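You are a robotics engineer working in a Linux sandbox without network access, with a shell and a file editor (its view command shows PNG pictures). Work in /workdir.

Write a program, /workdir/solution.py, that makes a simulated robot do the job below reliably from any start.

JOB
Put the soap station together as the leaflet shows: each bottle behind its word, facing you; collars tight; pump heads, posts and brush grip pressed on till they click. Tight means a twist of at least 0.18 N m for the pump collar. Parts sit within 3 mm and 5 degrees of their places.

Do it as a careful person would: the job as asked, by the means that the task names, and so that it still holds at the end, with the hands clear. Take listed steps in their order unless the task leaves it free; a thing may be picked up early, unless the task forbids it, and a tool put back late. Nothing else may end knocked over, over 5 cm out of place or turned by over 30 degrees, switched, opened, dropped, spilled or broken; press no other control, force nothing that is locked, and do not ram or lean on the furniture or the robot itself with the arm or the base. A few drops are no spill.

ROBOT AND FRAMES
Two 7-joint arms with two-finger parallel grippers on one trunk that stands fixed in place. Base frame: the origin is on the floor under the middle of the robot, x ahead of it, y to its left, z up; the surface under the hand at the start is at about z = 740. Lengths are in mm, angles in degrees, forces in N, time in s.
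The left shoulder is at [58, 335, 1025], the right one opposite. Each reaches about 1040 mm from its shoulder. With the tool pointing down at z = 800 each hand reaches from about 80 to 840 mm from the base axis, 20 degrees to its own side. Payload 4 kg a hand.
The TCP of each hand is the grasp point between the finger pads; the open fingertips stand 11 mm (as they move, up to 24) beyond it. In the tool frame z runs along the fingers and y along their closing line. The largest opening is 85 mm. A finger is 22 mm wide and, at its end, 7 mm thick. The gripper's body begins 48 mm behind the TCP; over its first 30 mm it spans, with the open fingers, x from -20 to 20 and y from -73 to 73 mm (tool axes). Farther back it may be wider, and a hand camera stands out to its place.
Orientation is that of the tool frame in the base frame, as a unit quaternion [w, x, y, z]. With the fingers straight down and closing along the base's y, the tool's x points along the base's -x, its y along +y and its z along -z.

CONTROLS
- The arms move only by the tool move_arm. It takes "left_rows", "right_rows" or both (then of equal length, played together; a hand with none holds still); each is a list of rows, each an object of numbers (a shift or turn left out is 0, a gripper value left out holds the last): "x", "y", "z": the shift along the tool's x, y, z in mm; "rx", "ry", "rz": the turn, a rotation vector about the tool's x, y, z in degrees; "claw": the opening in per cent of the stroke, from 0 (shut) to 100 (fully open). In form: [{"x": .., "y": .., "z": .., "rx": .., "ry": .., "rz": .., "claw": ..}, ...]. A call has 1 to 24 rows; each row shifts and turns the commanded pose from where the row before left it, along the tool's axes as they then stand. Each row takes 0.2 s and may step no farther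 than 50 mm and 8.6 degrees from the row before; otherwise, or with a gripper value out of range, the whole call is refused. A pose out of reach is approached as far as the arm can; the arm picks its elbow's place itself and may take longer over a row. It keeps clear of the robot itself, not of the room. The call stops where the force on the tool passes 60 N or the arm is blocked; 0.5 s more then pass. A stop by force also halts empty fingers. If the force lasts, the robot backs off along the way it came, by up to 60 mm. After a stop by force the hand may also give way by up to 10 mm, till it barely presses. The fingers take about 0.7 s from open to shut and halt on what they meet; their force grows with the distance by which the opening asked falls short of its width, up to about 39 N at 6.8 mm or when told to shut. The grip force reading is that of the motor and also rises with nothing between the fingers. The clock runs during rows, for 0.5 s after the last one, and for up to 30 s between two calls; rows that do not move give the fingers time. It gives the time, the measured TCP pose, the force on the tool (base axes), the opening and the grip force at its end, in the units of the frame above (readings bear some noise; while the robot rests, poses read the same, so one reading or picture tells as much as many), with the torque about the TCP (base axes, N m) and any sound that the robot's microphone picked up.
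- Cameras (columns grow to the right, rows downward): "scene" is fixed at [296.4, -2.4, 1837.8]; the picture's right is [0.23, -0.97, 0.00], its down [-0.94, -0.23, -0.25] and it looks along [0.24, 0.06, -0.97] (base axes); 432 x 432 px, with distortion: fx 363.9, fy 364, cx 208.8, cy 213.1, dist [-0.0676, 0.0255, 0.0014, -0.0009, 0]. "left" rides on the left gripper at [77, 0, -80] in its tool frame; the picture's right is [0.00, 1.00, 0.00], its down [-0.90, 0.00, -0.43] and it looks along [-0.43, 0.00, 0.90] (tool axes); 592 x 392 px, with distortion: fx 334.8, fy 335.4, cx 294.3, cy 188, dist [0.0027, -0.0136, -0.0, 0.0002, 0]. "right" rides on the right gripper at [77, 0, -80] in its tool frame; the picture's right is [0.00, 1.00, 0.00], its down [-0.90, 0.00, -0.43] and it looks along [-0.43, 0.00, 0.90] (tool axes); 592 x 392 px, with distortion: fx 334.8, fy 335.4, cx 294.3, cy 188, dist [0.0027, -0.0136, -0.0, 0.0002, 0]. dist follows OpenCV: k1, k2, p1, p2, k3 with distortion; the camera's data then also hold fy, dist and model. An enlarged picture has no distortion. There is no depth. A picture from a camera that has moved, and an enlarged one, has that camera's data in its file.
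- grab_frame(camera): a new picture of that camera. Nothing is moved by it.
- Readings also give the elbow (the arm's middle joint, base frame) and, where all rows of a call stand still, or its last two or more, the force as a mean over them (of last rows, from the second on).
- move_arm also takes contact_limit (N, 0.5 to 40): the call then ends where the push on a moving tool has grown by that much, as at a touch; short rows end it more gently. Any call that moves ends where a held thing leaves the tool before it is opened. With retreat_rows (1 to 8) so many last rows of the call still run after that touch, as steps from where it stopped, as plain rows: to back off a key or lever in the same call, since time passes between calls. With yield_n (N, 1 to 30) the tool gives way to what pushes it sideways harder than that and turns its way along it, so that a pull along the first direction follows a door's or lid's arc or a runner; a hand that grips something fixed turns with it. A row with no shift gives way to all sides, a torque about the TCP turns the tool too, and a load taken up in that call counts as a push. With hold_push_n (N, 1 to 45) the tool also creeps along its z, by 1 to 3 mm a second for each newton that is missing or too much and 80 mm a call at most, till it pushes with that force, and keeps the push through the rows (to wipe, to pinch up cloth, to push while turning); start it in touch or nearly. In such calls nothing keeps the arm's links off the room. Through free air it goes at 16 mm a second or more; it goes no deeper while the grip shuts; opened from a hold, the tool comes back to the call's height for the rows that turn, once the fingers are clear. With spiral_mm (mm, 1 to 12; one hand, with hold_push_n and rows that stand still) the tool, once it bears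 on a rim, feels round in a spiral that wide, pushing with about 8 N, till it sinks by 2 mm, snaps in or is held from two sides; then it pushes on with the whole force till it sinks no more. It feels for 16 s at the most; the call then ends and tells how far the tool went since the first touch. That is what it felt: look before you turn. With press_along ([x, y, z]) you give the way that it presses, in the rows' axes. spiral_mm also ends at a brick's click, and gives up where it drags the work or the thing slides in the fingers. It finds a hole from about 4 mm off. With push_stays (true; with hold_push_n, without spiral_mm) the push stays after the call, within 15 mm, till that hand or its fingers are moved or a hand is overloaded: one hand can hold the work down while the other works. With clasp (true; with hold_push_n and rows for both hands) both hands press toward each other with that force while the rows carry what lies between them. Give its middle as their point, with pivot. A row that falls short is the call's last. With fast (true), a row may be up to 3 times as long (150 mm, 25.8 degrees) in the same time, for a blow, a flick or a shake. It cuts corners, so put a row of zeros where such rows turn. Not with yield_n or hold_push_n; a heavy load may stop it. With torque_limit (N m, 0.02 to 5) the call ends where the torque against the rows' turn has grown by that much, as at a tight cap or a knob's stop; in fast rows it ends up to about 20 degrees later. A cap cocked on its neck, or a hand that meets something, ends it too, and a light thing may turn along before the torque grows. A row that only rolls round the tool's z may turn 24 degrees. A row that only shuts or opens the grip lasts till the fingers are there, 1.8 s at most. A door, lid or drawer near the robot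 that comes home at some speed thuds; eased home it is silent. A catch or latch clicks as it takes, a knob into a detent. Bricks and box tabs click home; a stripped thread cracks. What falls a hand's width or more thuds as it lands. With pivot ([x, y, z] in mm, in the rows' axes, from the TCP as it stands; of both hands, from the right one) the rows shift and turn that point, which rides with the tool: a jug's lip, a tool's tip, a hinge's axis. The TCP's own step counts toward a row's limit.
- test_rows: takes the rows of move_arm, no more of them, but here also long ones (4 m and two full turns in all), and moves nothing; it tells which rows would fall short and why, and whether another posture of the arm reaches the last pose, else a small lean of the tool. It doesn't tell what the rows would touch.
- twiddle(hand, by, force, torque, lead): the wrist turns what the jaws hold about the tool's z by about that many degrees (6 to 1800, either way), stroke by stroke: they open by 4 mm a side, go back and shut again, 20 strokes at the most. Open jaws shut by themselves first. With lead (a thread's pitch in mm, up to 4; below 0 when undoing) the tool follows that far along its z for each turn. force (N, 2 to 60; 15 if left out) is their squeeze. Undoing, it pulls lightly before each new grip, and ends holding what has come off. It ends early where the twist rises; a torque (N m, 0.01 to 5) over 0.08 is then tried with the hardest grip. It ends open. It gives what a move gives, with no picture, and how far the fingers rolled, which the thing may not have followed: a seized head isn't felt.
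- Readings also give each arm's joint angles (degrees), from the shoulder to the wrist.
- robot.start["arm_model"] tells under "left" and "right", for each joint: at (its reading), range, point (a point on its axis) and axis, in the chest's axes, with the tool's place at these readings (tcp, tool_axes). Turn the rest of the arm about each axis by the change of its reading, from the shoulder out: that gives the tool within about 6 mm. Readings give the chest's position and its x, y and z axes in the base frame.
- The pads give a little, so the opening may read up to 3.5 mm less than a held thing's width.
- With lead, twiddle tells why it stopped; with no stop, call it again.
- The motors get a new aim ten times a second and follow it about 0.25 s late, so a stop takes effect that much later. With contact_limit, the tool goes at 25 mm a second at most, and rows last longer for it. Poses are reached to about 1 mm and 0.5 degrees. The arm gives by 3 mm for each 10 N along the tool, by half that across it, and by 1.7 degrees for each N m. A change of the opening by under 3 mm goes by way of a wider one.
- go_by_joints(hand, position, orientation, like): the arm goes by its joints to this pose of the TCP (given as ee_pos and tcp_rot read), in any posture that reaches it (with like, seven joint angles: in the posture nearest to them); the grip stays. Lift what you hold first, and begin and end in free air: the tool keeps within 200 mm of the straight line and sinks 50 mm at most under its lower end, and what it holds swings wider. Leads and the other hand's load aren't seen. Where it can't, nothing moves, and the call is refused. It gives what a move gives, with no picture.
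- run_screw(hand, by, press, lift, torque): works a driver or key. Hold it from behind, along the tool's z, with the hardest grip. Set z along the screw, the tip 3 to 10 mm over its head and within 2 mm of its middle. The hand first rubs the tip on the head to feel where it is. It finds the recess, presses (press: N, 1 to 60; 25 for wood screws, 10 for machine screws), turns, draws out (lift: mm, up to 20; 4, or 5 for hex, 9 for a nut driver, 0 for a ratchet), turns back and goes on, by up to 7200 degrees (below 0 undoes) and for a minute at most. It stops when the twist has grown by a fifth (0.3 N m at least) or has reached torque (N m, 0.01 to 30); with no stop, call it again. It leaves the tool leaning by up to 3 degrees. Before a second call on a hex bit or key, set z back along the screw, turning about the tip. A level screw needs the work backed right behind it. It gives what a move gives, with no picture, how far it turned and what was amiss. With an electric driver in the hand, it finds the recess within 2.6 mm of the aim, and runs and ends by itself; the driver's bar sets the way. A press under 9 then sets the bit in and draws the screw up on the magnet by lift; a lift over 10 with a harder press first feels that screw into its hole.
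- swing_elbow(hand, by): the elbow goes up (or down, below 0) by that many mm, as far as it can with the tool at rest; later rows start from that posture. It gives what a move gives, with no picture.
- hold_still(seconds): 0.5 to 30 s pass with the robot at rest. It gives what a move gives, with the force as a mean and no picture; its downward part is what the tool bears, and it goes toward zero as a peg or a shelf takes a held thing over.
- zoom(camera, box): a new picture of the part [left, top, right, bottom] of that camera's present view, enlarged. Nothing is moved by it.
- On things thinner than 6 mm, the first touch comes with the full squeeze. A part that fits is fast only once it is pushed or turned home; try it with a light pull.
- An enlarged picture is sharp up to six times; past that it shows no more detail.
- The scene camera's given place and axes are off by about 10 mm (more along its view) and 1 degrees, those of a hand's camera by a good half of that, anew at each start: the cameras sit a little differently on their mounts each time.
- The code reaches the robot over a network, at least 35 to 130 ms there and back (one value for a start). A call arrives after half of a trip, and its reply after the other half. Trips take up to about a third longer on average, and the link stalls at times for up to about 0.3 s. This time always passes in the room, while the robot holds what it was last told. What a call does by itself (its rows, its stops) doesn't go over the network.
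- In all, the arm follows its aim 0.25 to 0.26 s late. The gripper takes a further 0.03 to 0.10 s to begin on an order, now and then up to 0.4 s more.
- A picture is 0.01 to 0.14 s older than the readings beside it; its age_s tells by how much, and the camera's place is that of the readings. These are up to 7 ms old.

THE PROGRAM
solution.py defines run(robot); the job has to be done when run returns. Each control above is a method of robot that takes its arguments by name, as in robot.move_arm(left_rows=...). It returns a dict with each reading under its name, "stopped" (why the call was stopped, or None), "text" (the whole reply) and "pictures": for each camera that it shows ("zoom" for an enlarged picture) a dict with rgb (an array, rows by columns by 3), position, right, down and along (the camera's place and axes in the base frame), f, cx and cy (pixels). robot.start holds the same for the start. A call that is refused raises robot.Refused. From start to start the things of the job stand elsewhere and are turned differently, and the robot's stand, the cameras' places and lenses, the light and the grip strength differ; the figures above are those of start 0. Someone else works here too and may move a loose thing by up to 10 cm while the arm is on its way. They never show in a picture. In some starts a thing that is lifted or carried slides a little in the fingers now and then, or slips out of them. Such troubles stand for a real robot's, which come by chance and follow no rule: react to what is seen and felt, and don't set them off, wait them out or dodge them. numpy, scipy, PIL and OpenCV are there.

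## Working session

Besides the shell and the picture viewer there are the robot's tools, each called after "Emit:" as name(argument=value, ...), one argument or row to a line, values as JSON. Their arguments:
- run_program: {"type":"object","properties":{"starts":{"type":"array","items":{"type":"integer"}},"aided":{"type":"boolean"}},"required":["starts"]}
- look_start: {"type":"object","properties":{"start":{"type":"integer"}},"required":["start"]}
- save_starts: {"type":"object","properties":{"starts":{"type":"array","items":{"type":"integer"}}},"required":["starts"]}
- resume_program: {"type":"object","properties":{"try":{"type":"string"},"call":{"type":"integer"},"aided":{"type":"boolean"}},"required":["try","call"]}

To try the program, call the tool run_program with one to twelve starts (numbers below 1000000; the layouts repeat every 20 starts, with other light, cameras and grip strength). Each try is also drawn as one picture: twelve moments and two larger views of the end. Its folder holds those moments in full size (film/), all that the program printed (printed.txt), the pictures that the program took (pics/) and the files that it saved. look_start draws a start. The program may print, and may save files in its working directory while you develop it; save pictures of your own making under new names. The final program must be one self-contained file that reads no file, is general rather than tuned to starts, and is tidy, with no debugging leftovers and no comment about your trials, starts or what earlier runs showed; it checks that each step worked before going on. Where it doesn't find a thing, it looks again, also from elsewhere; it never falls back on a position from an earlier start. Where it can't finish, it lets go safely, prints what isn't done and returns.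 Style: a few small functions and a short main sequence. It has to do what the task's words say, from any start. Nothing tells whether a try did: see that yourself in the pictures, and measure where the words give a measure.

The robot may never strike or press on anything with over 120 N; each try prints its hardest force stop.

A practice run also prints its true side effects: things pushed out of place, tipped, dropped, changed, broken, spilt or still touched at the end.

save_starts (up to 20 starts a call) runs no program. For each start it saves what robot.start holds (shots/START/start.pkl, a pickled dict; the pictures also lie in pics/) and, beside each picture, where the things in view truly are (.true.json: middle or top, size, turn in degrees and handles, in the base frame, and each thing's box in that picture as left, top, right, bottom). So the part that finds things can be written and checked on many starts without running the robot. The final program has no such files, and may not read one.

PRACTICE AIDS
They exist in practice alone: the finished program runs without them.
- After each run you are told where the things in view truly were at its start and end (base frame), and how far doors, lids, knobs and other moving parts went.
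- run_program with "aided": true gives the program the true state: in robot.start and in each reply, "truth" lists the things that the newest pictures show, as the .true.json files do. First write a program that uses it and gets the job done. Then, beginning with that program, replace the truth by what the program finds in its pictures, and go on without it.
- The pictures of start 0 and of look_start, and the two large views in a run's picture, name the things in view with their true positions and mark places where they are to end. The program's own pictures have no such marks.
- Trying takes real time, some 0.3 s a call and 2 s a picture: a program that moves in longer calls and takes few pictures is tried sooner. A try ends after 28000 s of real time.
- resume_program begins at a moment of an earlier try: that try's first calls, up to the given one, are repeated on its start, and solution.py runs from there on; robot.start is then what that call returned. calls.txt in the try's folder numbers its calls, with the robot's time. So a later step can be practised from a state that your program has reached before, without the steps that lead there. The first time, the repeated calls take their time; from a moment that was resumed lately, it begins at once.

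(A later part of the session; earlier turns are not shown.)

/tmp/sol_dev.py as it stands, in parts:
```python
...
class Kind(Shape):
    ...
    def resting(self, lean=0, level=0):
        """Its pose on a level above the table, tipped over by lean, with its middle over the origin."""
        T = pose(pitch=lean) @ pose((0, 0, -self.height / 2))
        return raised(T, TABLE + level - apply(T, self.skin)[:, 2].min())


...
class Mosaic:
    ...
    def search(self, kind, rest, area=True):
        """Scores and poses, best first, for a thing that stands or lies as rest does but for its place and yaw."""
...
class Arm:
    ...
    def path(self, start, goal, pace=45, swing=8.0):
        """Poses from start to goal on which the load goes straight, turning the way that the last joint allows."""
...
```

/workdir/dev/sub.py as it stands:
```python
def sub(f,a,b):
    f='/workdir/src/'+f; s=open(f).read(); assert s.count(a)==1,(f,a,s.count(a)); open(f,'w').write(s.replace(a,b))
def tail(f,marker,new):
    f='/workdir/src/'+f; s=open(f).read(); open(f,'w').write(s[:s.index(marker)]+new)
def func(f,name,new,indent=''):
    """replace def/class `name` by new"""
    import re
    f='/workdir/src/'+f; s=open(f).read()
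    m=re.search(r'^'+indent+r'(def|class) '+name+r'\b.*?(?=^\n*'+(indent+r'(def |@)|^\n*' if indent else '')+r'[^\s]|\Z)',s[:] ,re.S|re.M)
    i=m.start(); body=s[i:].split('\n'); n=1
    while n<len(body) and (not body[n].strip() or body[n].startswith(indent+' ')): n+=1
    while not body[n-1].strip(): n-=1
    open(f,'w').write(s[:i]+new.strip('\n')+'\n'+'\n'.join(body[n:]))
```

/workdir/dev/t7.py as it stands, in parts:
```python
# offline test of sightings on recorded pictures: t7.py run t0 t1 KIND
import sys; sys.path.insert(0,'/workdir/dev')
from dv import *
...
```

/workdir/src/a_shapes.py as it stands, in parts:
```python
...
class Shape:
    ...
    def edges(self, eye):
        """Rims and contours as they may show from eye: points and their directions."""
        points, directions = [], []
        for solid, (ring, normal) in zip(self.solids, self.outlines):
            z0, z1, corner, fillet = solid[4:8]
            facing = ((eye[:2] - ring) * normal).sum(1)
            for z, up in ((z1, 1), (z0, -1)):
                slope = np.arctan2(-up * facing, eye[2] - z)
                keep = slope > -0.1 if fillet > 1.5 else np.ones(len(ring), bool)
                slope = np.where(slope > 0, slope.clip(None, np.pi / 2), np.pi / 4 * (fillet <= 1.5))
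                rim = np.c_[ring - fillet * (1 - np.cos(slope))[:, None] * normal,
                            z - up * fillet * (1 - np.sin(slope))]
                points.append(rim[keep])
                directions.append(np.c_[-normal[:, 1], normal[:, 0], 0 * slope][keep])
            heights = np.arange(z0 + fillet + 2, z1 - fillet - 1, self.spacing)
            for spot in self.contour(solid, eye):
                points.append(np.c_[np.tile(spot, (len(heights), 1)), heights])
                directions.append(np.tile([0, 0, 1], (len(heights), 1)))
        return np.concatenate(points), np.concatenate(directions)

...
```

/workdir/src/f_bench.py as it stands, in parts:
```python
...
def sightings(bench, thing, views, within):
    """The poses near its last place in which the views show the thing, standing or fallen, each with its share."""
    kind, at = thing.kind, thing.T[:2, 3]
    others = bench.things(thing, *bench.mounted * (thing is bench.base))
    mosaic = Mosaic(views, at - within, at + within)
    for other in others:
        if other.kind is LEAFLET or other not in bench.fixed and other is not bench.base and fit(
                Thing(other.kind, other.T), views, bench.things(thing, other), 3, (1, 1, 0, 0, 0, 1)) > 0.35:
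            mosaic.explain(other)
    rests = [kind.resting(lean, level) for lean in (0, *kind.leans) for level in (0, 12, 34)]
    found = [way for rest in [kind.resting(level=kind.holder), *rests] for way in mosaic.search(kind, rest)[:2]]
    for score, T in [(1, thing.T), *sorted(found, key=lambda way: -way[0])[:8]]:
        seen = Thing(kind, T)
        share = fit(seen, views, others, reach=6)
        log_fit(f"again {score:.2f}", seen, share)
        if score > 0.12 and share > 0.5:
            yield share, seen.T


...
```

View /tmp/m.png

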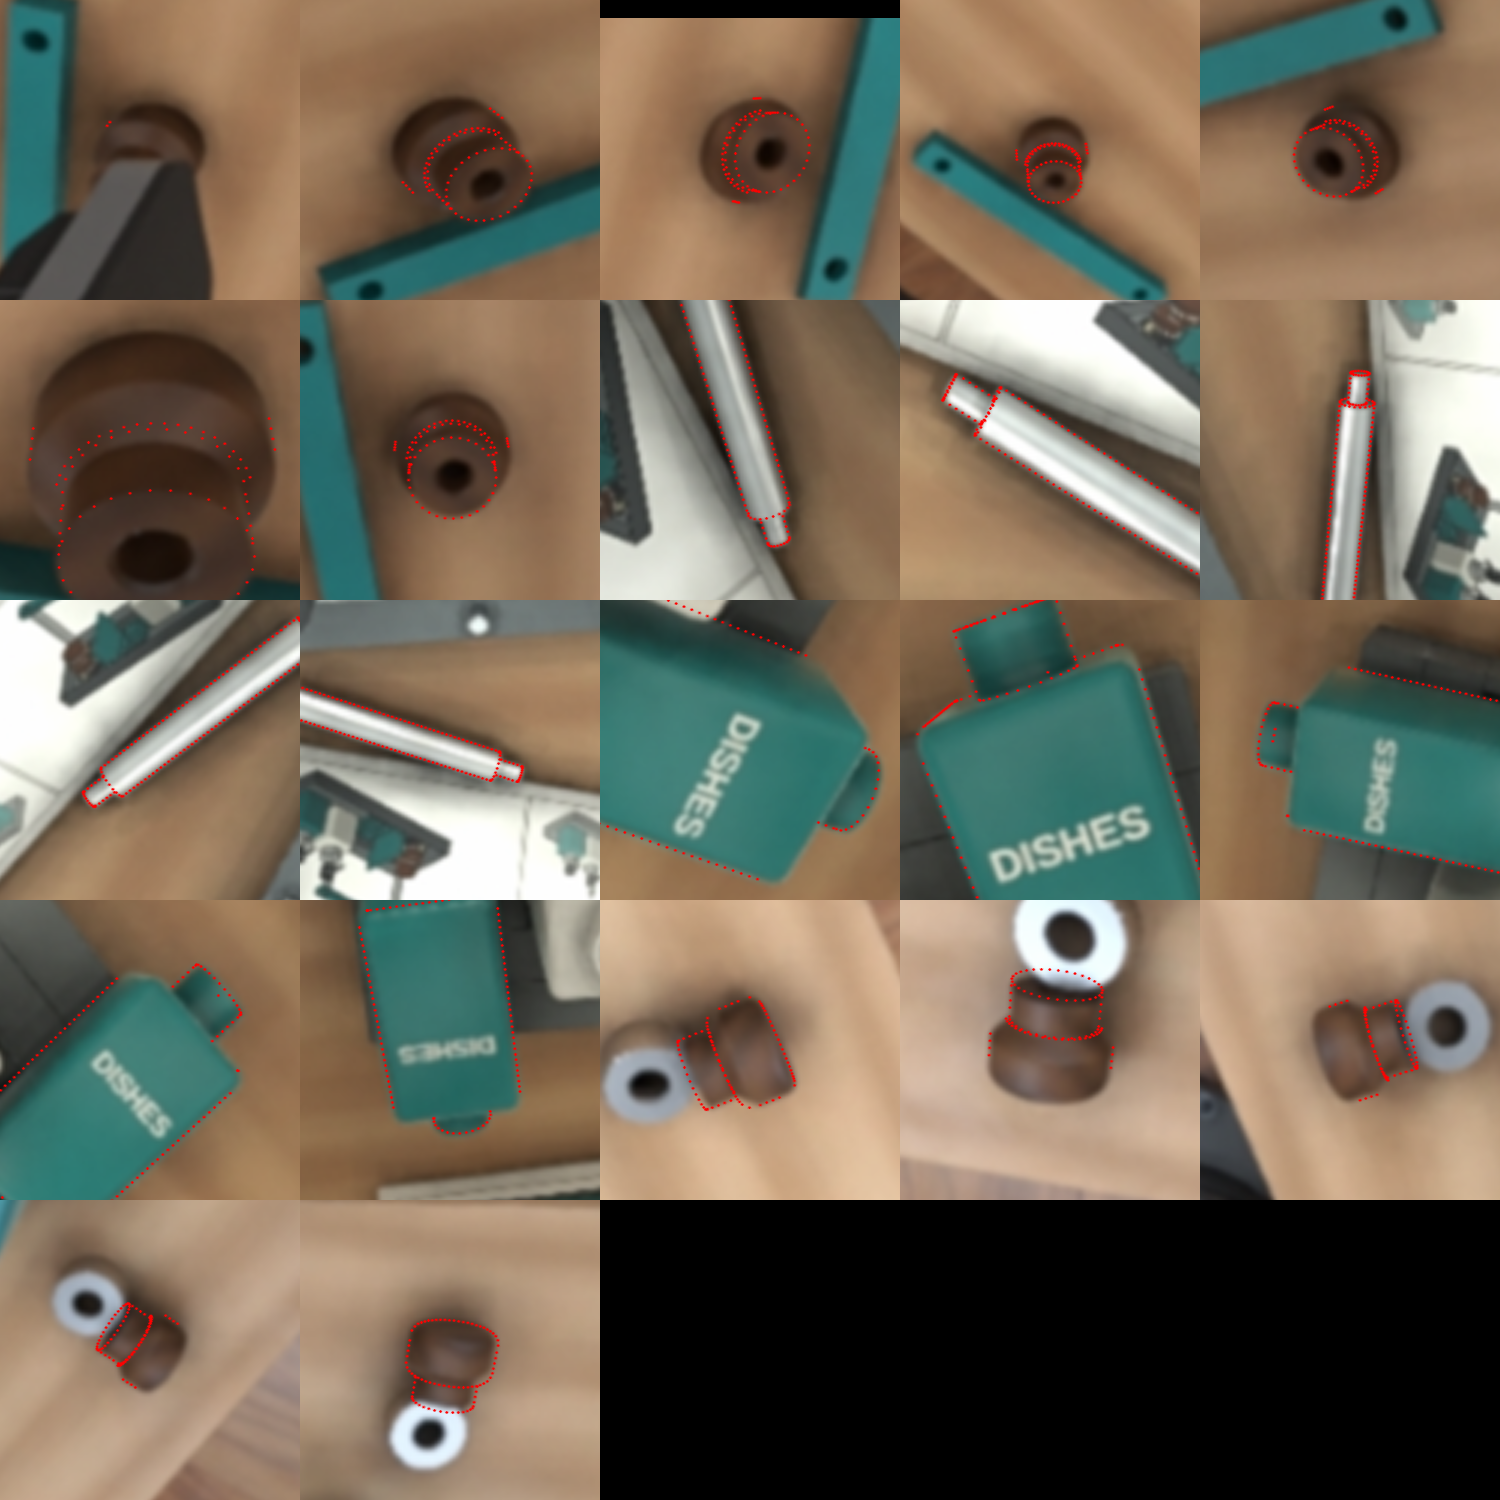

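```bash
cd /workdir && python - <<'E'
import sys; sys.path.insert(0,'/workdir/dev')
from sub import *
sub('a_shapes.py','slope = np.arctan2(-up * facing, eye[2] - z)','slope = np.arctan(-up * facing / (eye[2] - z))')
sub('a_shapes.py','np.where(slope > 0, slope.clip(None, np.pi / 2), np.pi / 4 * (fillet <= 1.5))','np.where(slope > 0, slope, np.pi / 4 * (fillet <= 1.5))')
sub('a_shapes.py','z0, z1, corner, fillet = solid[4:8]','z0, z1, _, fillet = solid[4:8]')
sub('f_bench.py','''    rests = [kind.resting(lean, level) for lean in (0, *kind.leans) for level in (0, 12, 34)]
    found = [way for rest in [kind.resting(level=kind.holder), *rests] for way in mosaic.search(kind, rest)[:2]]
''','''    rests = {(0, kind.holder), *itertools.product((0, *kind.leans), (0, 12, 34))}
    found = [way for rest in rests for way in mosaic.search(kind, kind.resting(*rest))[:2]]
''')
E
./build.sh; python dev/t7.py 016_start64:251:290:GRIP  016_start76:142:180:GRIP | head -24
```

```text
1322 solution.py
016_start64 7 views; truth [{'name': 'brush grip', 'centre': [343.0, -348.0, 756.0], 'size': [36.0, 36.0, 32.0], 'yaw': 140.0, 'tilt': 180, 'foot_top_z': [740.0, 771.0]}]
   again 1.00 0.06 [ 383.48 -377.87  916.  ] lean 0 yaw 0
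   again 0.46 0.68 [ 342.68 -347.77  756.  ] lean 180 yaw -32
   again 0.38 0.40 [ 342.98 -342.86  768.  ] lean 180 yaw -72
   again 0.34 0.46 [ 342.37 -343.71  756.  ] lean 0 yaw -2
   again 0.32 0.39 [ 341.33 -338.08  768.  ] lean 0 yaw 4
   again 0.27 0.36 [ 336.65 -342.11  757.78] lean 90 yaw -27
   again 0.26 0.34 [ 342.95 -335.53  769.78] lean 90 yaw -79
   again 0.22 0.35 [ 341.39 -332.66  790.  ] lean 180 yaw 48
   again 0.21 0.32 [ 243.18 -563.95  791.78] lean 90 yaw 92
time 11.094657182693481
016_start76 5 views; truth [{'name': 'brush grip', 'centre': [408.0, 247.0, 758.0], 'size': [36.0, 36.0, 32.0], 'yaw': -92.0, 'tilt': 90, 'foot_top_z': [735.0, 781.0]}]
   again 1.00 0.13 [448.16 218.3  916.  ] lean 0 yaw -0
   again 0.45 0.65 [410.14 247.4  757.78] lean 90 yaw 178
   again 0.39 0.43 [405.39 248.02 756.  ] lean 180 yaw -124
   again 0.32 0.44 [408.8  245.48 756.  ] lean 0 yaw 0
   again 0.29 0.37 [415.3  238.54 769.78] lean 90 yaw -2
   again 0.26 0.37 [408.57 244.14 768.  ] lean 180 yaw 82
   again 0.23 0.39 [412.49 241.34 768.  ] lean 0 yaw -4
   again 0.11 0.34 [411.51 227.25 757.78] lean 90 yaw -60
   again 0.11 0.34 [426.9  239.53 756.  ] lean 0 yaw 1
time 10.938807964324951
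```

Emit:
run_program(
  starts=[89,99,91,92,90,84,96,83,93,94,95,97],
  aided=true,
)

```text
start 89: the program ran to its end; ended at 920 s after 478 calls; force stops 0; side effects: none; picture: runs/017_start89/film.png
truly, at the start (base frame, mm): soap station base middle [475.0, -22.0, 764.0], turned 178.0 degrees; white soap bottle middle [323.0, 366.0, 795.0], turned -178.0 degrees; pump insert middle [610.0, 189.0, 810.0], turned 89.0 degrees; teal soap bottle middle [498.0, 115.0, 795.0], turned 41.0 degrees; pump insert middle [609.0, 129.0, 810.0], turned 89.0 degrees; sponge divider middle [521.0, -319.0, 783.0], turned -100.0 degrees; sponge grate middle [367.0, -437.0, 754.0], turned 121.0 degrees; brush head middle [505.0, -152.0, 762.0], turned 120.0 degrees; cloth rail middle [297.0, -286.0, 746.0], turned -74.0 degrees; pump collar middle [418.0, 261.0, 749.0], turned -74.0 degrees; pump head middle [297.0, 156.0, 749.0], turned -133.0 degrees; rail post middle [510.0, -378.0, 811.0], turned 80.0 degrees; pump collar middle [286.0, -54.0, 749.0], turned 4.0 degrees; pump head middle [388.0, -155.0, 749.0], turned -163.0 degrees; rail post middle [501.0, -430.0, 811.0], turned 80.0 degrees; brush grip middle [393.0, -263.0, 756.0], turned 154.0 degrees
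truly, at the end (base frame, mm): soap station base middle [475.0, -62.0, 764.0], turned -90.0 degrees; white soap bottle middle [461.0, -114.0, 807.0], turned -90.0 degrees; teal soap bottle middle [462.0, -180.0, 807.0], turned -89.0 degrees; sponge divider middle [462.0, -2.0, 783.0], turned -90.0 degrees; sponge grate middle [462.0, -47.0, 766.0], turned 90.0 degrees; brush head middle [461.0, 43.0, 774.0], turned 168.0 degrees; cloth rail middle [527.0, 5.0, 885.0], turned -90.0 degrees; pump collar middle [461.0, -114.0, 858.0], turned -116.0 degrees; pump head middle [448.0, -180.0, 894.0], turned -90.0 degrees; rail post middle [527.0, 76.0, 833.0], turned 128.0 degrees; pump collar middle [462.0, -180.0, 858.0], turned -37.0 degrees; pump head middle [448.0, -114.0, 894.0], turned -90.0 degrees; rail post middle [527.0, -64.0, 833.0], turned 130.0 degrees; brush grip middle [461.0, 43.0, 802.0], turned -172.0 degrees; post holder middle [511.0, -373.0, 753.0], turned -100.0 degrees

start 99: the program ran to its end; ended at 194 s after 88 calls; force stops 0; side effects: none; picture: runs/017_start99/film.png
truly, at the start (base frame, mm): soap station base middle [723.0, 35.0, 764.0], turned 90.0 degrees; white soap bottle middle [718.0, 431.0, 795.0], turned -86.0 degrees; pump insert middle [742.0, 308.0, 810.0], turned 89.0 degrees; teal soap bottle middle [513.0, 166.0, 795.0], turned 69.0 degrees; pump insert middle [741.0, 248.0, 810.0], turned 89.0 degrees; sponge divider middle [716.0, -192.0, 783.0], turned -70.0 degrees; sponge grate middle [501.0, -107.0, 754.0], turned -170.0 degrees; brush head middle [573.0, -223.0, 762.0], turned 169.0 degrees; cloth rail middle [410.0, -183.0, 746.0], turned 90.0 degrees; pump collar middle [603.0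, 269.0, 749.0], turned 161.0 degrees; pump head middle [596.0, 339.0, 749.0], turned -61.0 degrees; rail post middle [737.0, -248.0, 811.0], turned 110.0 degrees; pump collar middle [595.0, 132.0, 749.0], turned 152.0 degrees; pump head middle [512.0, 27.0, 749.0], turned -41.0 degrees; rail post middle [755.0, -298.0, 811.0], turned 110.0 degrees; brush grip middle [512.0, -347.0, 756.0], turned -157.0 degrees
truly, at the end (base frame, mm): soap station base middle [723.0, 35.0, 764.0], turned 90.0 degrees; white soap bottle middle [718.0, 431.0, 795.0], turned -86.0 degrees; pump insert middle [742.0, 308.0, 810.0], turned 89.0 degrees; teal soap bottle middle [513.0, 166.0, 795.0], turned 69.0 degrees; pump insert middle [741.0, 248.0, 810.0], turned 89.0 degrees; sponge divider middle [716.0, -192.0, 783.0], turned -70.0 degrees; sponge grate middle [620.0, -319.0, 754.0], turned -171.0 degrees; brush head middle [573.0, -223.0, 762.0], turned 169.0 degrees; cloth rail middle [410.0, -183.0, 746.0], turned 90.0 degrees; pump collar middle [603.0, 269.0, 749.0], turned 161.0 degrees; pump head middle [596.0, 339.0, 749.0], turned -61.0 degrees; rail post middle [737.0, -248.0, 811.0], turned 110.0 degrees; pump collar middle [591.0, 210.0, 749.0], turned 153.0 degrees; pump head middle [512.0, 27.0, 749.0], turned -41.0 degrees; rail post middle [755.0, -298.0, 811.0], turned 110.0 degrees; brush grip middle [512.0, -347.0, 756.0], turned -157.0 degrees
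Not done: sponge grate, sponge divider, brush head, brush grip, HANDS bottle, DISHES bottle, DISHES insert, HANDS insert, DISHES collar, HANDS collar, DISHES pump head, HANDS pump head, left post, right post, cloth rail (I find no free place to put a part down).

start 91: the program ran to its end; ended at 584 s after 288 calls; force stops 2, the hardest at 81 N; side effects: sc bottle0 is still touched; sc collar1 is still touched; picture: runs/017_start91/film.png
truly, at the start (base frame, mm): soap station base middle [503.0, 67.0, 764.0], turned -87.0 degrees; white soap bottle middle [379.0, 400.0, 795.0], turned -104.0 degrees; pump insert middle [559.0, 348.0, 810.0], turned 90.0 degrees; teal soap bottle middle [468.0, 273.0, 795.0], turned -89.0 degrees; pump insert middle [559.0, 288.0, 810.0], turned 90.0 degrees; sponge divider middle [602.0, -185.0, 783.0], turned -88.0 degrees; sponge grate middle [424.0, -263.0, 754.0], turned -55.0 degrees; brush head middle [384.0, -370.0, 762.0], turned -2.0 degrees; cloth rail middle [328.0, 10.0, 746.0], turned -59.0 degrees; pump collar middle [358.0, 521.0, 749.0], turned 90.0 degrees; pump head middle [365.0, 264.0, 749.0], turned 156.0 degrees; rail post middle [604.0, -245.0, 811.0], turned 92.0 degrees; pump collar middle [341.0, 129.0, 749.0], turned 37.0 degrees; pump head middle [265.0, -172.0, 749.0], turned 7.0 degrees; rail post middle [606.0, -298.0, 811.0], turned 92.0 degrees; brush grip middle [311.0, -290.0, 756.0], turned 117.0 degrees
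truly, at the end (base frame, mm): soap station base middle [503.0, 67.0, 764.0], turned -87.0 degrees; white soap bottle middle [345.0, 127.0, 795.0], turned -81.0 degrees; pump insert middle [497.0, -52.0, 836.0], turned 50.0 degrees; teal soap bottle middle [497.0, -51.0, 807.0], turned -86.0 degrees; pump insert middle [345.0, 128.0, 824.0], turned 70.0 degrees; sponge divider middle [487.0, 126.0, 783.0], turned -87.0 degrees; sponge grate middle [489.0, 82.0, 766.0], turned -87.0 degrees; cloth rail middle [328.0, 10.0, 746.0], turned -59.0 degrees; pump collar middle [497.0, -51.0, 858.0], turned 9.0 degrees; pump head middle [365.0, 264.0, 749.0], turned 156.0 degrees; rail post middle [604.0, -245.0, 811.0], turned 92.0 degrees; pump collar middle [344.0, 127.0, 855.0], turned 40.0 degrees; pump head middle [265.0, -172.0, 749.0], turned 7.0 degrees; rail post middle [606.0, -298.0, 811.0], turned 92.0 degrees; brush grip middle [486.0, 172.0, 802.0], turned 156.0 degrees; pump holder middle [559.0, 318.0, 788.0], turned -90.0 degrees
Not done: HANDS collar, DISHES pump head, HANDS pump head, left post, right post, cloth rail (the arm was stopped on its way: stopped in row 5 (left hand): the force on the tool passed its limit at 77 N (the readings are from after the stop); the commanded pose is now the measured one).
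The hands could not be brought clear.

start 92: the program ran to its end; ended at 771 s after 371 calls; force stops 0; side effects: none; picture: runs/017_start92/film.png
truly, at the start (base frame, mm): soap station base middle [548.0, -39.0, 764.0], turned -94.0 degrees; white soap bottle middle [363.0, 202.0, 795.0], turned -74.0 degrees; pump insert middle [587.0, 258.0, 810.0], turned 74.0 degrees; teal soap bottle middle [467.0, 221.0, 795.0], turned 74.0 degrees; pump insert middle [571.0, 201.0, 810.0], turned 74.0 degrees; sponge divider middle [507.0, -299.0, 783.0], turned -86.0 degrees; sponge grate middle [470.0, -582.0, 754.0], turned -49.0 degrees; brush head middle [353.0, -427.0, 762.0], turned 154.0 degrees; cloth rail middle [417.0, -60.0, 746.0], turned -80.0 degrees; pump collar middle [485.0, 296.0, 749.0], turned 105.0 degrees; pump head middle [338.0, -329.0, 749.0], turned -40.0 degrees; rail post middle [511.0, -358.0, 811.0], turned 94.0 degrees; pump collar middle [349.0, -124.0, 749.0], turned -159.0 degrees; pump head middle [285.0, -17.0, 749.0], turned 48.0 degrees; rail post middle [515.0, -411.0, 811.0], turned 94.0 degrees; brush grip middle [702.0, -367.0, 756.0], turned 167.0 degrees
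truly, at the end (base frame, mm): soap station base middle [548.0, -39.0, 764.0], turned -94.0 degrees; white soap bottle middle [532.0, -90.0, 807.0], turned -94.0 degrees; teal soap bottle middle [528.0, -155.0, 807.0], turned -93.0 degrees; pump insert middle [532.0, -90.0, 836.0], turned 58.0 degrees; sponge divider middle [538.0, 22.0, 783.0], turned -94.0 degrees; sponge grate middle [538.0, -22.0, 766.0], turned -94.0 degrees; brush head middle [543.0, 67.0, 774.0], turned -142.0 degrees; cloth rail middle [605.0, 26.0, 885.0], turned -94.0 degrees; pump collar middle [532.0, -90.0, 858.0], turned 57.0 degrees; pump head middle [518.0, -89.0, 894.0], turned -95.0 degrees; rail post middle [609.0, 95.0, 833.0], turned 160.0 degrees; pump collar middle [528.0, -155.0, 858.0], turned 175.0 degrees; pump head middle [514.0, -155.0, 894.0], turned -94.0 degrees; rail post middle [600.0, -44.0, 833.0], turned 141.0 degrees; brush grip middle [543.0, 67.0, 802.0], turned -143.0 degrees; post holder middle [511.0, -353.0, 753.0], turned -86.0 degrees

start 90: the program ran to its end; ended at 807 s after 385 calls; force stops 0; side effects: none; picture: runs/017_start90/film.png
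truly, at the start (base frame, mm): soap station base middle [531.0, 14.0, 764.0], turned -86.0 degrees; white soap bottle middle [440.0, 348.0, 795.0], turned 42.0 degrees; pump insert middle [555.0, 330.0, 810.0], turned 90.0 degrees; teal soap bottle middle [377.0, 224.0, 795.0], turned -138.0 degrees; pump insert middle [555.0, 270.0, 810.0], turned 90.0 degrees; sponge divider middle [554.0, -198.0, 783.0], turned -95.0 degrees; sponge grate middle [381.0, -445.0, 754.0], turned 71.0 degrees; brush head middle [644.0, -417.0, 762.0], turned 89.0 degrees; cloth rail middle [392.0, -280.0, 746.0], turned 39.0 degrees; pump collar middle [740.0, 323.0, 749.0], turned 134.0 degrees; pump head middle [399.0, 71.0, 749.0], turned 112.0 degrees; rail post middle [549.0, -258.0, 811.0], turned 85.0 degrees; pump collar middle [413.0, -61.0, 749.0], turned 145.0 degrees; pump head middle [289.0, 85.0, 749.0], turned -58.0 degrees; rail post middle [544.0, -311.0, 811.0], turned 85.0 degrees; brush grip middle [378.0, -151.0, 756.0], turned -3.0 degrees
truly, at the end (base frame, mm): soap station base middle [531.0, 14.0, 764.0], turned -86.0 degrees; white soap bottle middle [522.0, -39.0, 807.0], turned -86.0 degrees; teal soap bottle middle [525.0, -105.0, 807.0], turned -88.0 degrees; sponge divider middle [515.0, 73.0, 783.0], turned -87.0 degrees; sponge grate middle [516.0, 29.0, 766.0], turned 94.0 degrees; brush head middle [512.0, 117.0, 774.0], turned 146.0 degrees; cloth rail middle [580.0, 84.0, 885.0], turned 94.0 degrees; pump collar middle [522.0, -39.0, 858.0], turned 84.0 degrees; pump head middle [508.0, -40.0, 894.0], turned -87.0 degrees; rail post middle [583.0, 15.0, 833.0], turned 119.0 degrees; pump collar middle [525.0, -105.0, 858.0], turned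 131.0 degrees; pump head middle [511.0, -106.0, 894.0], turned -86.0 degrees; rail post middle [575.0, 155.0, 833.0], turned 98.0 degrees; brush grip middle [512.0, 117.0, 802.0], turned 32.0 degrees; pizza box lid flap middle [455.0, -703.0, 741.0], turned to 0.0 degrees (shut 90.0, open 0.0); pump holder middle [555.0, 300.0, 788.0], turned -90.0 degrees
truly, parts that move: pizza box lid flap turns from 90 (shut) to 0 (open) degrees: 0 at the start, 0 to 0 on the way, 0 at the end

start 84: the program ran to its end; ended at 936 s after 465 calls; force stops 0; side effects: none; picture: runs/017_start84/film.png
truly, at the start (base frame, mm): soap station base middle [532.0, -63.0, 764.0], turned 91.0 degrees; white soap bottle middle [446.0, 358.0, 795.0], turned -51.0 degrees; pump insert middle [521.0, 208.0, 810.0], turned 88.0 degrees; teal soap bottle middle [418.0, 156.0, 795.0], turned -10.0 degrees; pump insert middle [518.0, 148.0, 810.0], turned 88.0 degrees; sponge divider middle [599.0, -302.0, 783.0], turned -83.0 degrees; sponge grate middle [544.0, -569.0, 754.0], turned 120.0 degrees; brush head middle [364.0, -226.0, 762.0], turned 153.0 degrees; cloth rail middle [308.0, -383.0, 746.0], turned -85.0 degrees; pump collar middle [314.0, 10.0, 749.0], turned 49.0 degrees; pump head middle [362.0, -72.0, 749.0], turned -95.0 degrees; rail post middle [607.0, -361.0, 811.0], turned 97.0 degrees; pump collar middle [310.0, 352.0, 749.0], turned 42.0 degrees; pump head middle [389.0, 37.0, 749.0], turned 61.0 degrees; rail post middle [613.0, -414.0, 811.0], turned 97.0 degrees; brush grip middle [378.0, -350.0, 756.0], turned 74.0 degrees
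truly, at the end (base frame, mm): soap station base middle [534.0, -83.0, 764.0], turned -90.0 degrees; white soap bottle middle [521.0, -136.0, 807.0], turned -90.0 degrees; pump insert middle [521.0, -136.0, 836.0], turned 50.0 degrees; teal soap bottle middle [521.0, -202.0, 807.0], turned -90.0 degrees; pump insert middle [521.0, -202.0, 836.0], turned 55.0 degrees; sponge divider middle [521.0, -22.0, 783.0], turned -90.0 degrees; sponge grate middle [523.0, -67.0, 766.0], turned 89.0 degrees; brush head middle [521.0, 23.0, 774.0], turned 163.0 degrees; cloth rail middle [587.0, -16.0, 885.0], turned -90.0 degrees; pump collar middle [521.0, -202.0, 858.0], turned 3.0 degrees; pump head middle [506.0, -201.0, 894.0], turned -90.0 degrees; rail post middle [587.0, 55.0, 833.0], turned 147.0 degrees; pump collar middle [521.0, -136.0, 858.0], turned 1.0 degrees; pump head middle [506.0, -136.0, 894.0], turned -91.0 degrees; rail post middle [586.0, -85.0, 833.0], turned 129.0 degrees; brush grip middle [521.0, 23.0, 802.0], turned 124.0 degrees
truly, parts that move: pizza box lid flap turns from 90 (shut) to 0 (open) degrees: 0 at the start, 0 to 0 on the way, 0 at the end

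start 96: the program ran to its end; ended at 1092 s after 544 calls; force stops 0; side effects: none; picture: runs/017_start96/film.png
truly, at the start (base frame, mm): soap station base middle [636.0, 0.0, 764.0], turned 91.0 degrees; white soap bottle middle [581.0, 454.0, 795.0], turned -107.0 degrees; pump insert middle [673.0, 317.0, 810.0], turned 90.0 degrees; teal soap bottle middle [521.0, 204.0, 795.0], turned 104.0 degrees; pump insert middle [674.0, 257.0, 810.0], turned 90.0 degrees; sponge divider middle [663.0, -242.0, 783.0], turned -93.0 degrees; sponge grate middle [446.0, -432.0, 754.0], turned 133.0 degrees; brush head middle [529.0, -286.0, 762.0], turned -180.0 degrees; cloth rail middle [419.0, -187.0, 746.0], turned -99.0 degrees; pump collar middle [463.0, 439.0, 749.0], turned -107.0 degrees; pump head middle [491.0, -91.0, 749.0], turned 36.0 degrees; rail post middle [660.0, -302.0, 811.0], turned 87.0 degrees; pump collar middle [440.0, 243.0, 749.0], turned 101.0 degrees; pump head middle [395.0, -27.0, 749.0], turned 11.0 degrees; rail post middle [657.0, -355.0, 811.0], turned 87.0 degrees; brush grip middle [488.0, 6.0, 756.0], turned -120.0 degrees
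truly, at the end (base frame, mm): soap station base middle [599.0, 13.0, 764.0], turned -90.0 degrees; white soap bottle middle [587.0, -39.0, 807.0], turned -90.0 degrees; teal soap bottle middle [587.0, -104.0, 807.0], turned -89.0 degrees; pump insert middle [587.0, -104.0, 836.0], turned 64.0 degrees; sponge divider middle [585.0, 74.0, 783.0], turned -90.0 degrees; sponge grate middle [586.0, 30.0, 766.0], turned 90.0 degrees; brush head middle [585.0, 120.0, 774.0], turned -148.0 degrees; cloth rail middle [651.0, 82.0, 885.0], turned -90.0 degrees; pump collar middle [587.0, -104.0, 858.0], turned -170.0 degrees; pump head middle [572.0, -39.0, 894.0], turned -90.0 degrees; rail post middle [651.0, 12.0, 833.0], turned 118.0 degrees; pump collar middle [587.0, -39.0, 858.0], turned 55.0 degrees; pump head middle [572.0, -104.0, 894.0], turned -90.0 degrees; rail post middle [651.0, 152.0, 833.0], turned 118.0 degrees; brush grip middle [585.0, 120.0, 802.0], turned -108.0 degrees
truly, parts that move: pizza box lid flap turns from 90 (shut) to 0 (open) degrees: 0 at the start, 0 to 0 on the way, 0 at the end

start 83: the program ran to its end; ended at 888 s after 432 calls; force stops 0; side effects: none; picture: runs/017_start83/film.png
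truly, at the start (base frame, mm): soap station base middle [549.0, 114.0, 764.0], turned 79.0 degrees; white soap bottle middle [441.0, 507.0, 795.0], turned -60.0 degrees; pump insert middle [646.0, 444.0, 810.0], turned 88.0 degrees; teal soap bottle middle [523.0, 335.0, 795.0], turned -93.0 degrees; pump insert middle [644.0, 384.0, 810.0], turned 88.0 degrees; sponge divider middle [519.0, -108.0, 783.0], turned -92.0 degrees; sponge grate middle [391.0, -362.0, 754.0], turned 156.0 degrees; brush head middle [404.0, 57.0, 762.0], turned -113.0 degrees; cloth rail middle [355.0, -183.0, 746.0], turned -107.0 degrees; pump collar middle [551.0, 414.0, 749.0], turned 73.0 degrees; pump head middle [376.0, 465.0, 749.0], turned -2.0 degrees; rail post middle [517.0, -168.0, 811.0], turned 88.0 degrees; pump collar middle [381.0, -17.0, 749.0], turned 129.0 degrees; pump head middle [339.0, 366.0, 749.0], turned 160.0 degrees; rail post middle [515.0, -221.0, 811.0], turned 88.0 degrees; brush grip middle [388.0, 177.0, 756.0], turned -166.0 degrees
truly, at the end (base frame, mm): soap station base middle [549.0, 113.0, 764.0], turned -90.0 degrees; white soap bottle middle [537.0, 62.0, 807.0], turned -90.0 degrees; teal soap bottle middle [536.0, -6.0, 807.0], turned -89.0 degrees; sponge divider middle [536.0, 173.0, 783.0], turned -90.0 degrees; sponge grate middle [535.0, 128.0, 766.0], turned 90.0 degrees; brush head middle [536.0, 218.0, 774.0], turned -85.0 degrees; cloth rail middle [601.0, 181.0, 885.0], turned -90.0 degrees; pump collar middle [537.0, 62.0, 858.0], turned 35.0 degrees; pump head middle [522.0, -6.0, 894.0], turned -89.0 degrees; rail post middle [601.0, 251.0, 833.0], turned 119.0 degrees; pump collar middle [536.0, -6.0, 858.0], turned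 132.0 degrees; pump head middle [523.0, 61.0, 894.0], turned -90.0 degrees; rail post middle [601.0, 111.0, 833.0], turned 117.0 degrees; brush grip middle [536.0, 218.0, 802.0], turned -165.0 degrees; pizza box lid flap middle [505.0, -603.0, 741.0], turned to 0.0 degrees (shut 90.0, open 0.0); pizza box left lid wing middle [399.0, -711.0, 741.0], turned to 0.0 degrees (shut 90.0, open 0.0)
truly, parts that move: pizza box lid flap turns from 90 (shut) to 0 (open) degrees: 0 at the start, 0 to 0 on the way, 0 at the end; pizza box left lid wing turns from 90 (shut) to 0 (open) degrees: 0 at the start, 0 to 0 on the way, 0 at the end

start 93: the program ran to its end; ended at 1100 s after 593 calls; force stops 0; side effects: none; picture: runs/017_start93/film.png
truly, at the start (base frame, mm): soap station base middle [562.0, -42.0, 764.0], turned 93.0 degrees; white soap bottle middle [438.0, 310.0, 795.0], turned 111.0 degrees; pump insert middle [596.0, 254.0, 810.0], turned 76.0 degrees; teal soap bottle middle [381.0, 153.0, 795.0], turned -54.0 degrees; pump insert middle [582.0, 196.0, 810.0], turned 76.0 degrees; sponge divider middle [594.0, -313.0, 783.0], turned -88.0 degrees; sponge grate middle [427.0, -470.0, 754.0], turned -179.0 degrees; brush head middle [321.0, -254.0, 762.0], turned 106.0 degrees; cloth rail middle [328.0, -456.0, 746.0], turned -108.0 degrees; pump collar middle [535.0, 348.0, 749.0], turned -15.0 degrees; pump head middle [426.0, -80.0, 749.0], turned -2.0 degrees; rail post middle [596.0, -372.0, 811.0], turned 92.0 degrees; pump collar middle [290.0, 276.0, 749.0], turned 174.0 degrees; pump head middle [307.0, -158.0, 749.0], turned -74.0 degrees; rail post middle [597.0, -425.0, 811.0], turned 92.0 degrees; brush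 grip middle [431.0, -166.0, 756.0], turned 162.0 degrees
truly, at the end (base frame, mm): soap station base middle [523.0, -44.0, 764.0], turned -90.0 degrees; white soap bottle middle [510.0, -96.0, 807.0], turned -92.0 degrees; pump insert middle [510.0, -96.0, 836.0], turned 26.0 degrees; teal soap bottle middle [510.0, -162.0, 807.0], turned -89.0 degrees; pump insert middle [510.0, -162.0, 836.0], turned 43.0 degrees; sponge divider middle [511.0, 16.0, 783.0], turned -90.0 degrees; sponge grate middle [510.0, -27.0, 766.0], turned -90.0 degrees; brush head middle [510.0, 59.0, 774.0], turned 143.0 degrees; cloth rail middle [574.0, 23.0, 885.0], turned -90.0 degrees; pump collar middle [510.0, -162.0, 858.0], turned -76.0 degrees; pump head middle [496.0, -162.0, 894.0], turned -90.0 degrees; rail post middle [575.0, 94.0, 833.0], turned 142.0 degrees; pump collar middle [510.0, -96.0, 858.0], turned 113.0 degrees; pump head middle [496.0, -97.0, 894.0], turned -89.0 degrees; rail post middle [575.0, -46.0, 833.0], turned 124.0 degrees; brush grip middle [510.0, 59.0, 802.0], turned -169.0 degrees
truly, parts that move: pizza box lid flap turns from 90 (shut) to 0 (open) degrees: 0 at the start, 0 to 0 on the way, 0 at the end; pizza box lid turns from 90 (shut) to 0 (open) degrees: 0 at the start, 0 to 0 on the way, 0 at the end

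start 94: the program ran to its end; ended at 308 s after 159 calls; force stops 0; side effects: sc bottle0 on the floor; picture: runs/017_start94/film.png
truly, at the start (base frame, mm): soap station base middle [535.0, 113.0, 764.0], turned -89.0 degrees; white soap bottle middle [269.0, 498.0, 795.0], turned -104.0 degrees; pump insert middle [491.0, 435.0, 810.0], turned 117.0 degrees; teal soap bottle middle [254.0, 409.0, 795.0], turned 146.0 degrees; pump insert middle [518.0, 382.0, 810.0], turned 117.0 degrees; sponge divider middle [519.0, -102.0, 783.0], turned -93.0 degrees; sponge grate middle [513.0, -348.0, 754.0], turned 104.0 degrees; brush head middle [348.0, -107.0, 762.0], turned 9.0 degrees; cloth rail middle [278.0, -152.0, 746.0], turned 85.0 degrees; pump collar middle [419.0, 134.0, 749.0], turned 157.0 degrees; pump head middle [399.0, 335.0, 749.0], turned 21.0 degrees; rail post middle [516.0, -162.0, 811.0], turned 87.0 degrees; pump collar middle [292.0, 85.0, 749.0], turned -84.0 degrees; pump head middle [352.0, 192.0, 749.0], turned 168.0 degrees; rail post middle [513.0, -215.0, 811.0], turned 87.0 degrees; brush grip middle [344.0, -207.0, 756.0], turned -83.0 degrees
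truly, at the end (base frame, mm): soap station base middle [535.0, 113.0, 764.0], turned -89.0 degrees; white soap bottle middle [211.0, 241.0, 26.0], turned 21.0 degrees; pump insert middle [491.0, 435.0, 810.0], turned 117.0 degrees; teal soap bottle middle [254.0, 409.0, 795.0], turned 146.0 degrees; pump insert middle [518.0, 382.0, 810.0], turned 117.0 degrees; sponge divider middle [522.0, 173.0, 783.0], turned -89.0 degrees; sponge grate middle [523.0, 128.0, 766.0], turned 90.0 degrees; brush head middle [521.0, 219.0, 774.0], turned 62.0 degrees; cloth rail middle [278.0, -152.0, 746.0], turned 85.0 degrees; pump collar middle [419.0, 134.0, 749.0], turned 157.0 degrees; pump head middle [399.0, 335.0, 749.0], turned 21.0 degrees; rail post middle [516.0, -162.0, 811.0], turned 87.0 degrees; pump collar middle [292.0, 85.0, 749.0], turned -84.0 degrees; pump head middle [352.0, 192.0, 749.0], turned 168.0 degrees; rail post middle [513.0, -215.0, 811.0], turned 87.0 degrees; brush grip middle [521.0, 219.0, 802.0], turned -26.0 degrees
Not done: HANDS bottle, DISHES bottle, DISHES insert, HANDS insert, DISHES collar, HANDS collar, DISHES pump head, HANDS pump head, left post, right post, cloth rail (I lost sight of a part).

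start 95: the program ran to its end; ended at 873 s after 438 calls; force stops 0; side effects: none; picture: runs/017_start95/film.png
truly, at the start (base frame, mm): soap station base middle [458.0, -1.0, 764.0], turned -88.0 degrees; white soap bottle middle [562.0, 429.0, 795.0], turned 155.0 degrees; pump insert middle [560.0, 287.0, 810.0], turned 95.0 degrees; teal soap bottle middle [449.0, 249.0, 795.0], turned -170.0 degrees; pump insert middle [565.0, 227.0, 810.0], turned 95.0 degrees; sponge divider middle [606.0, -251.0, 783.0], turned -95.0 degrees; sponge grate middle [385.0, -441.0, 754.0], turned 58.0 degrees; brush head middle [478.0, -327.0, 762.0], turned 158.0 degrees; cloth rail middle [311.0, -197.0, 746.0], turned -103.0 degrees; pump collar middle [338.0, 92.0, 749.0], turned 83.0 degrees; pump head middle [622.0, 20.0, 749.0], turned 39.0 degrees; rail post middle [601.0, -310.0, 811.0], turned 85.0 degrees; pump collar middle [598.0, 96.0, 749.0], turned 71.0 degrees; pump head middle [633.0, -83.0, 749.0], turned -176.0 degrees; rail post middle [596.0, -363.0, 811.0], turned 85.0 degrees; brush grip middle [442.0, -258.0, 756.0], turned 89.0 degrees
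truly, at the end (base frame, mm): soap station base middle [459.0, -2.0, 764.0], turned -89.0 degrees; white soap bottle middle [448.0, -54.0, 807.0], turned -88.0 degrees; teal soap bottle middle [449.0, -120.0, 807.0], turned -88.0 degrees; sponge divider middle [444.0, 58.0, 783.0], turned -89.0 degrees; sponge grate middle [445.0, 14.0, 766.0], turned 91.0 degrees; brush head middle [443.0, 103.0, 774.0], turned -150.0 degrees; cloth rail middle [510.0, 67.0, 885.0], turned -89.0 degrees; pump collar middle [448.0, -54.0, 858.0], turned 73.0 degrees; pump head middle [435.0, -120.0, 894.0], turned -89.0 degrees; rail post middle [511.0, -3.0, 833.0], turned 115.0 degrees; pump collar middle [449.0, -120.0, 858.0], turned 33.0 degrees; pump head middle [433.0, -55.0, 894.0], turned -88.0 degrees; rail post middle [508.0, 137.0, 833.0], turned 117.0 degrees; brush grip middle [443.0, 103.0, 802.0], turned 124.0 degrees; pizza box lid flap middle [455.0, -753.0, 741.0], turned to 0.0 degrees (shut 90.0, open 0.0); pump holder middle [561.0, 257.0, 788.0], turned -85.0 degrees
truly, parts that move: pizza box lid flap turns from 90 (shut) to 0 (open) degrees: 0 at the start, 0 to 0 on the way, 0 at the end

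start 97: the program ran to its end; ended at 969 s after 448 calls; force stops 0; side effects: none; picture: runs/017_start97/film.png
truly, at the start (base frame, mm): soap station base middle [658.0, 68.0, 764.0], turned -86.0 degrees; white soap bottle middle [470.0, 413.0, 795.0], turned 3.0 degrees; pump insert middle [661.0, 424.0, 810.0], turned 100.0 degrees; teal soap bottle middle [548.0, 300.0, 795.0], turned -149.0 degrees; pump insert middle [671.0, 365.0, 810.0], turned 100.0 degrees; sponge divider middle [648.0, -150.0, 783.0], turned -93.0 degrees; sponge grate middle [618.0, -417.0, 754.0], turned -119.0 degrees; brush head middle [540.0, -286.0, 762.0], turned 172.0 degrees; cloth rail middle [435.0, -20.0, 746.0], turned 44.0 degrees; pump collar middle [410.0, 290.0, 749.0], turned 163.0 degrees; pump head middle [507.0, 137.0, 749.0], turned 35.0 degrees; rail post middle [645.0, -210.0, 811.0], turned 87.0 degrees; pump collar middle [520.0, 211.0, 749.0], turned 143.0 degrees; pump head middle [422.0, 132.0, 749.0], turned -64.0 degrees; rail post middle [642.0, -263.0, 811.0], turned 87.0 degrees; brush grip middle [414.0, -226.0, 756.0], turned -46.0 degrees
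truly, at the end (base frame, mm): soap station base middle [658.0, 68.0, 764.0], turned -86.0 degrees; white soap bottle middle [649.0, 15.0, 807.0], turned -85.0 degrees; teal soap bottle middle [654.0, -51.0, 807.0], turned -84.0 degrees; pump insert middle [649.0, 15.0, 836.0], turned 67.0 degrees; sponge divider middle [639.0, 126.0, 783.0], turned -86.0 degrees; sponge grate middle [643.0, 82.0, 766.0], turned -86.0 degrees; brush head middle [637.0, 171.0, 774.0], turned -177.0 degrees; cloth rail middle [704.0, 140.0, 885.0], turned 94.0 degrees; pump collar middle [649.0, 15.0, 858.0], turned 127.0 degrees; pump head middle [635.0, 14.0, 894.0], turned -84.0 degrees; rail post middle [710.0, 70.0, 833.0], turned -101.0 degrees; pump collar middle [654.0, -51.0, 858.0], turned 145.0 degrees; pump head middle [640.0, -52.0, 894.0], turned -85.0 degrees; rail post middle [699.0, 210.0, 833.0], turned 122.0 degrees; brush grip middle [637.0, 171.0, 802.0], turned -12.0 degrees; pizza box lid flap middle [555.0, -653.0, 741.0], turned to 0.0 degrees (shut 90.0, open 0.0)
truly, parts that move: pizza box lid flap turns from 90 (shut) to 0 (open) degrees: 0 at the start, 0 to 0 on the way, 0 at the end
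```

```bash
cd /workdir; for r in 83 84 89 90 92 93 95 96 97; do echo == $r; K='LOST|SLID|heard: [^s]|stopped|fall short|out of reach|touch ([4-9]|1.) ' W=150 python dev/lg.py 017_start$r | head -14; done
```

```text
== 83
164 LOST GRIP
602 l [534.6 -4.9 873.8] F [0.1 -0.1 0.2] w 50.40 ['fingers rolled: 702.0', 'strokes: 6', 'stopped: the twist at the wrist rose to the torque asked fo
720 l [535.3 61.8 875.4] F [0.1 0.1 0.1] w 50.80 ['fingers rolled: 744.0', 'strokes: 7', 'stopped: the twist at the wrist rose to the torque asked for
== 84
300 touch 4 [3.4 0. 21.7]
303 touch 5 [2.6 1.3 21.6]
306 touch 6 [3.5 -1.3 21.5]
309 touch 7 [3.8 2.8 21.5]
312 touch 8 [3.5 0.2 21.4]
320 touch 9 [-0.8 1.3 -0.3]
669 r [519.8 -200.3 873.7] F [-0.6 -0.6 0.5] w 50.30 ['fingers rolled: 739.0', 'strokes: 7', 'stopped: the twist at the wrist rose to the torque asked
777 r [520.5 -134.6 875.9] F [-0.6 -0.4 0.3] w 50.60 ['fingers rolled: 715.0', 'strokes: 6', 'stopped: the twist at the wrist rose to the torque asked
== 89
655 r [461.1 -179.4 875.2] F [-0.5 -0.1 -0.1] w 49.60 ['fingers rolled: 731.0', 'strokes: 6', 'stopped: the twist at the wrist rose to the torque aske
773 r [461.1 -114.2 874.2] F [0.4 0.6 -0.3] w 50.40 ['fingers rolled: 712.0', 'strokes: 6', 'stopped: the twist at the wrist rose to the torque asked 
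== 90
486 r [524.2 -105.5 874.3] F [0.5 -0.3 1. ] w 49.90 ['fingers rolled: 732.0', 'strokes: 6', 'stopped: the twist at the wrist rose to the torque asked 
607 l [522.1 -38. 876.3] F [0.5 0. 0.4] w 50.40 ['fingers rolled: 725.0', 'strokes: 7', 'stopped: the twist at the wrist rose to the torque asked for'
623 LOST HEAD
== 92
464 r [527.4 -154.4 873.9] F [-1.1 -0.5 -0.2] w 51.20 ['fingers rolled: 729.0', 'strokes: 7', 'stopped: the twist at the wrist rose to the torque aske
586 r [530.8 -89.7 874.1] F [-0.3 -0.1 0.5] w 50.30 ['fingers rolled: 741.0', 'strokes: 7', 'stopped: the twist at the wrist rose to the torque asked 
714 LOST RAIL
== 93
290 touch 4 [1. 0.7 37.9]
293 touch 5 [0.2 -0.6 38. ]
296 touch 6 [-0.4 1.3 38. ]
298 touch 7 [1.5 1.4 38. ]
301 touch 8 [0.6 2.2 38. ]
303 touch 9 [1.7 1.4 38.3]
307 touch 10 [1.1 0.4 37.7]
309 touch 11 [3. -0.6 38.1]
312 touch 12 [-1.7 -0.6 37.8]
315 touch 13 [1. -1.1 37.9]
318 touch 14 [-0.2 1.3 37.4]
320 touch 15 [1.6 1.9 38.1]
321 LOST DIVIDER
328 SLID
== 95
133 SLID
202 touch 4 [1.3 0.8 4.7]
205 touch 5 [0.4 2.1 4.9]
209 touch 6 [-1.2 1.4 4.5]
212 touch 7 [-1.6 0.1 4.5]
215 touch 8 [0.4 -0.4 4.3]
218 touch 9 [-0.6 -1. 4.6]
221 touch 10 [1.1 -1.1 4.6]
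224 touch 11 [1.9 -0.9 4.3]
227 touch 12 [2.5 0.1 4.5]
230 touch 13 [2.5 0.2 4.5]
234 touch 14 [1.1 -0.2 4.7]
237 touch 15 [-0.3 -1.7 4.6]
238 LOST BRUSH
== 96
322 SLID
676 r [586.2 -103.7 874.4] F [-0.4 0.6 -0.1] w 50.40 ['fingers rolled: 743.0', 'strokes: 7', 'stopped: the twist at the wrist rose to the torque asked
698 SLID
720 touch 4 [-1.3 1.8 7.8]
724 touch 5 [2. 1.8 8.1]
727 touch 6 [0.2 2.3 7.9]
731 touch 7 [0.2 -1.2 7.8]
734 touch 8 [2.1 -0.1 7.9]
738 touch 9 [-1.8 0.5 7.9]
741 touch 10 [1.5 0.9 8.2]
745 touch 11 [1.5 -1.3 8. ]
748 touch 12 [0.9 2.6 7.8]
752 touch 13 [-0.6 1.1 7.7]
755 touch 14 [-1.7 -1.3 7.8]
== 97
487 r [653.4 -49.7 875.2] F [-0.8 0.1 0. ] w 50.80 ['fingers rolled: 732.0', 'strokes: 7', 'stopped: the twist at the wrist rose to the torque asked f
534 touch 4 [-2.9 -1.2 0.4]
635 l [649.7 16.3 876.4] F [-0.1 0.4 -0.4] w 51.00 ['fingers rolled: 767.0', 'strokes: 8', 'stopped: the twist at the wrist rose to the torque asked f
745 touch 4 [3.3 -3.3 -8.1]
745 LOST POST
953 touch 4 [2.2 -1.6 15.5]
956 touch 5 [1.6 0.5 15.4]
962 touch 6 [-0.8 0.9 2.4]
```

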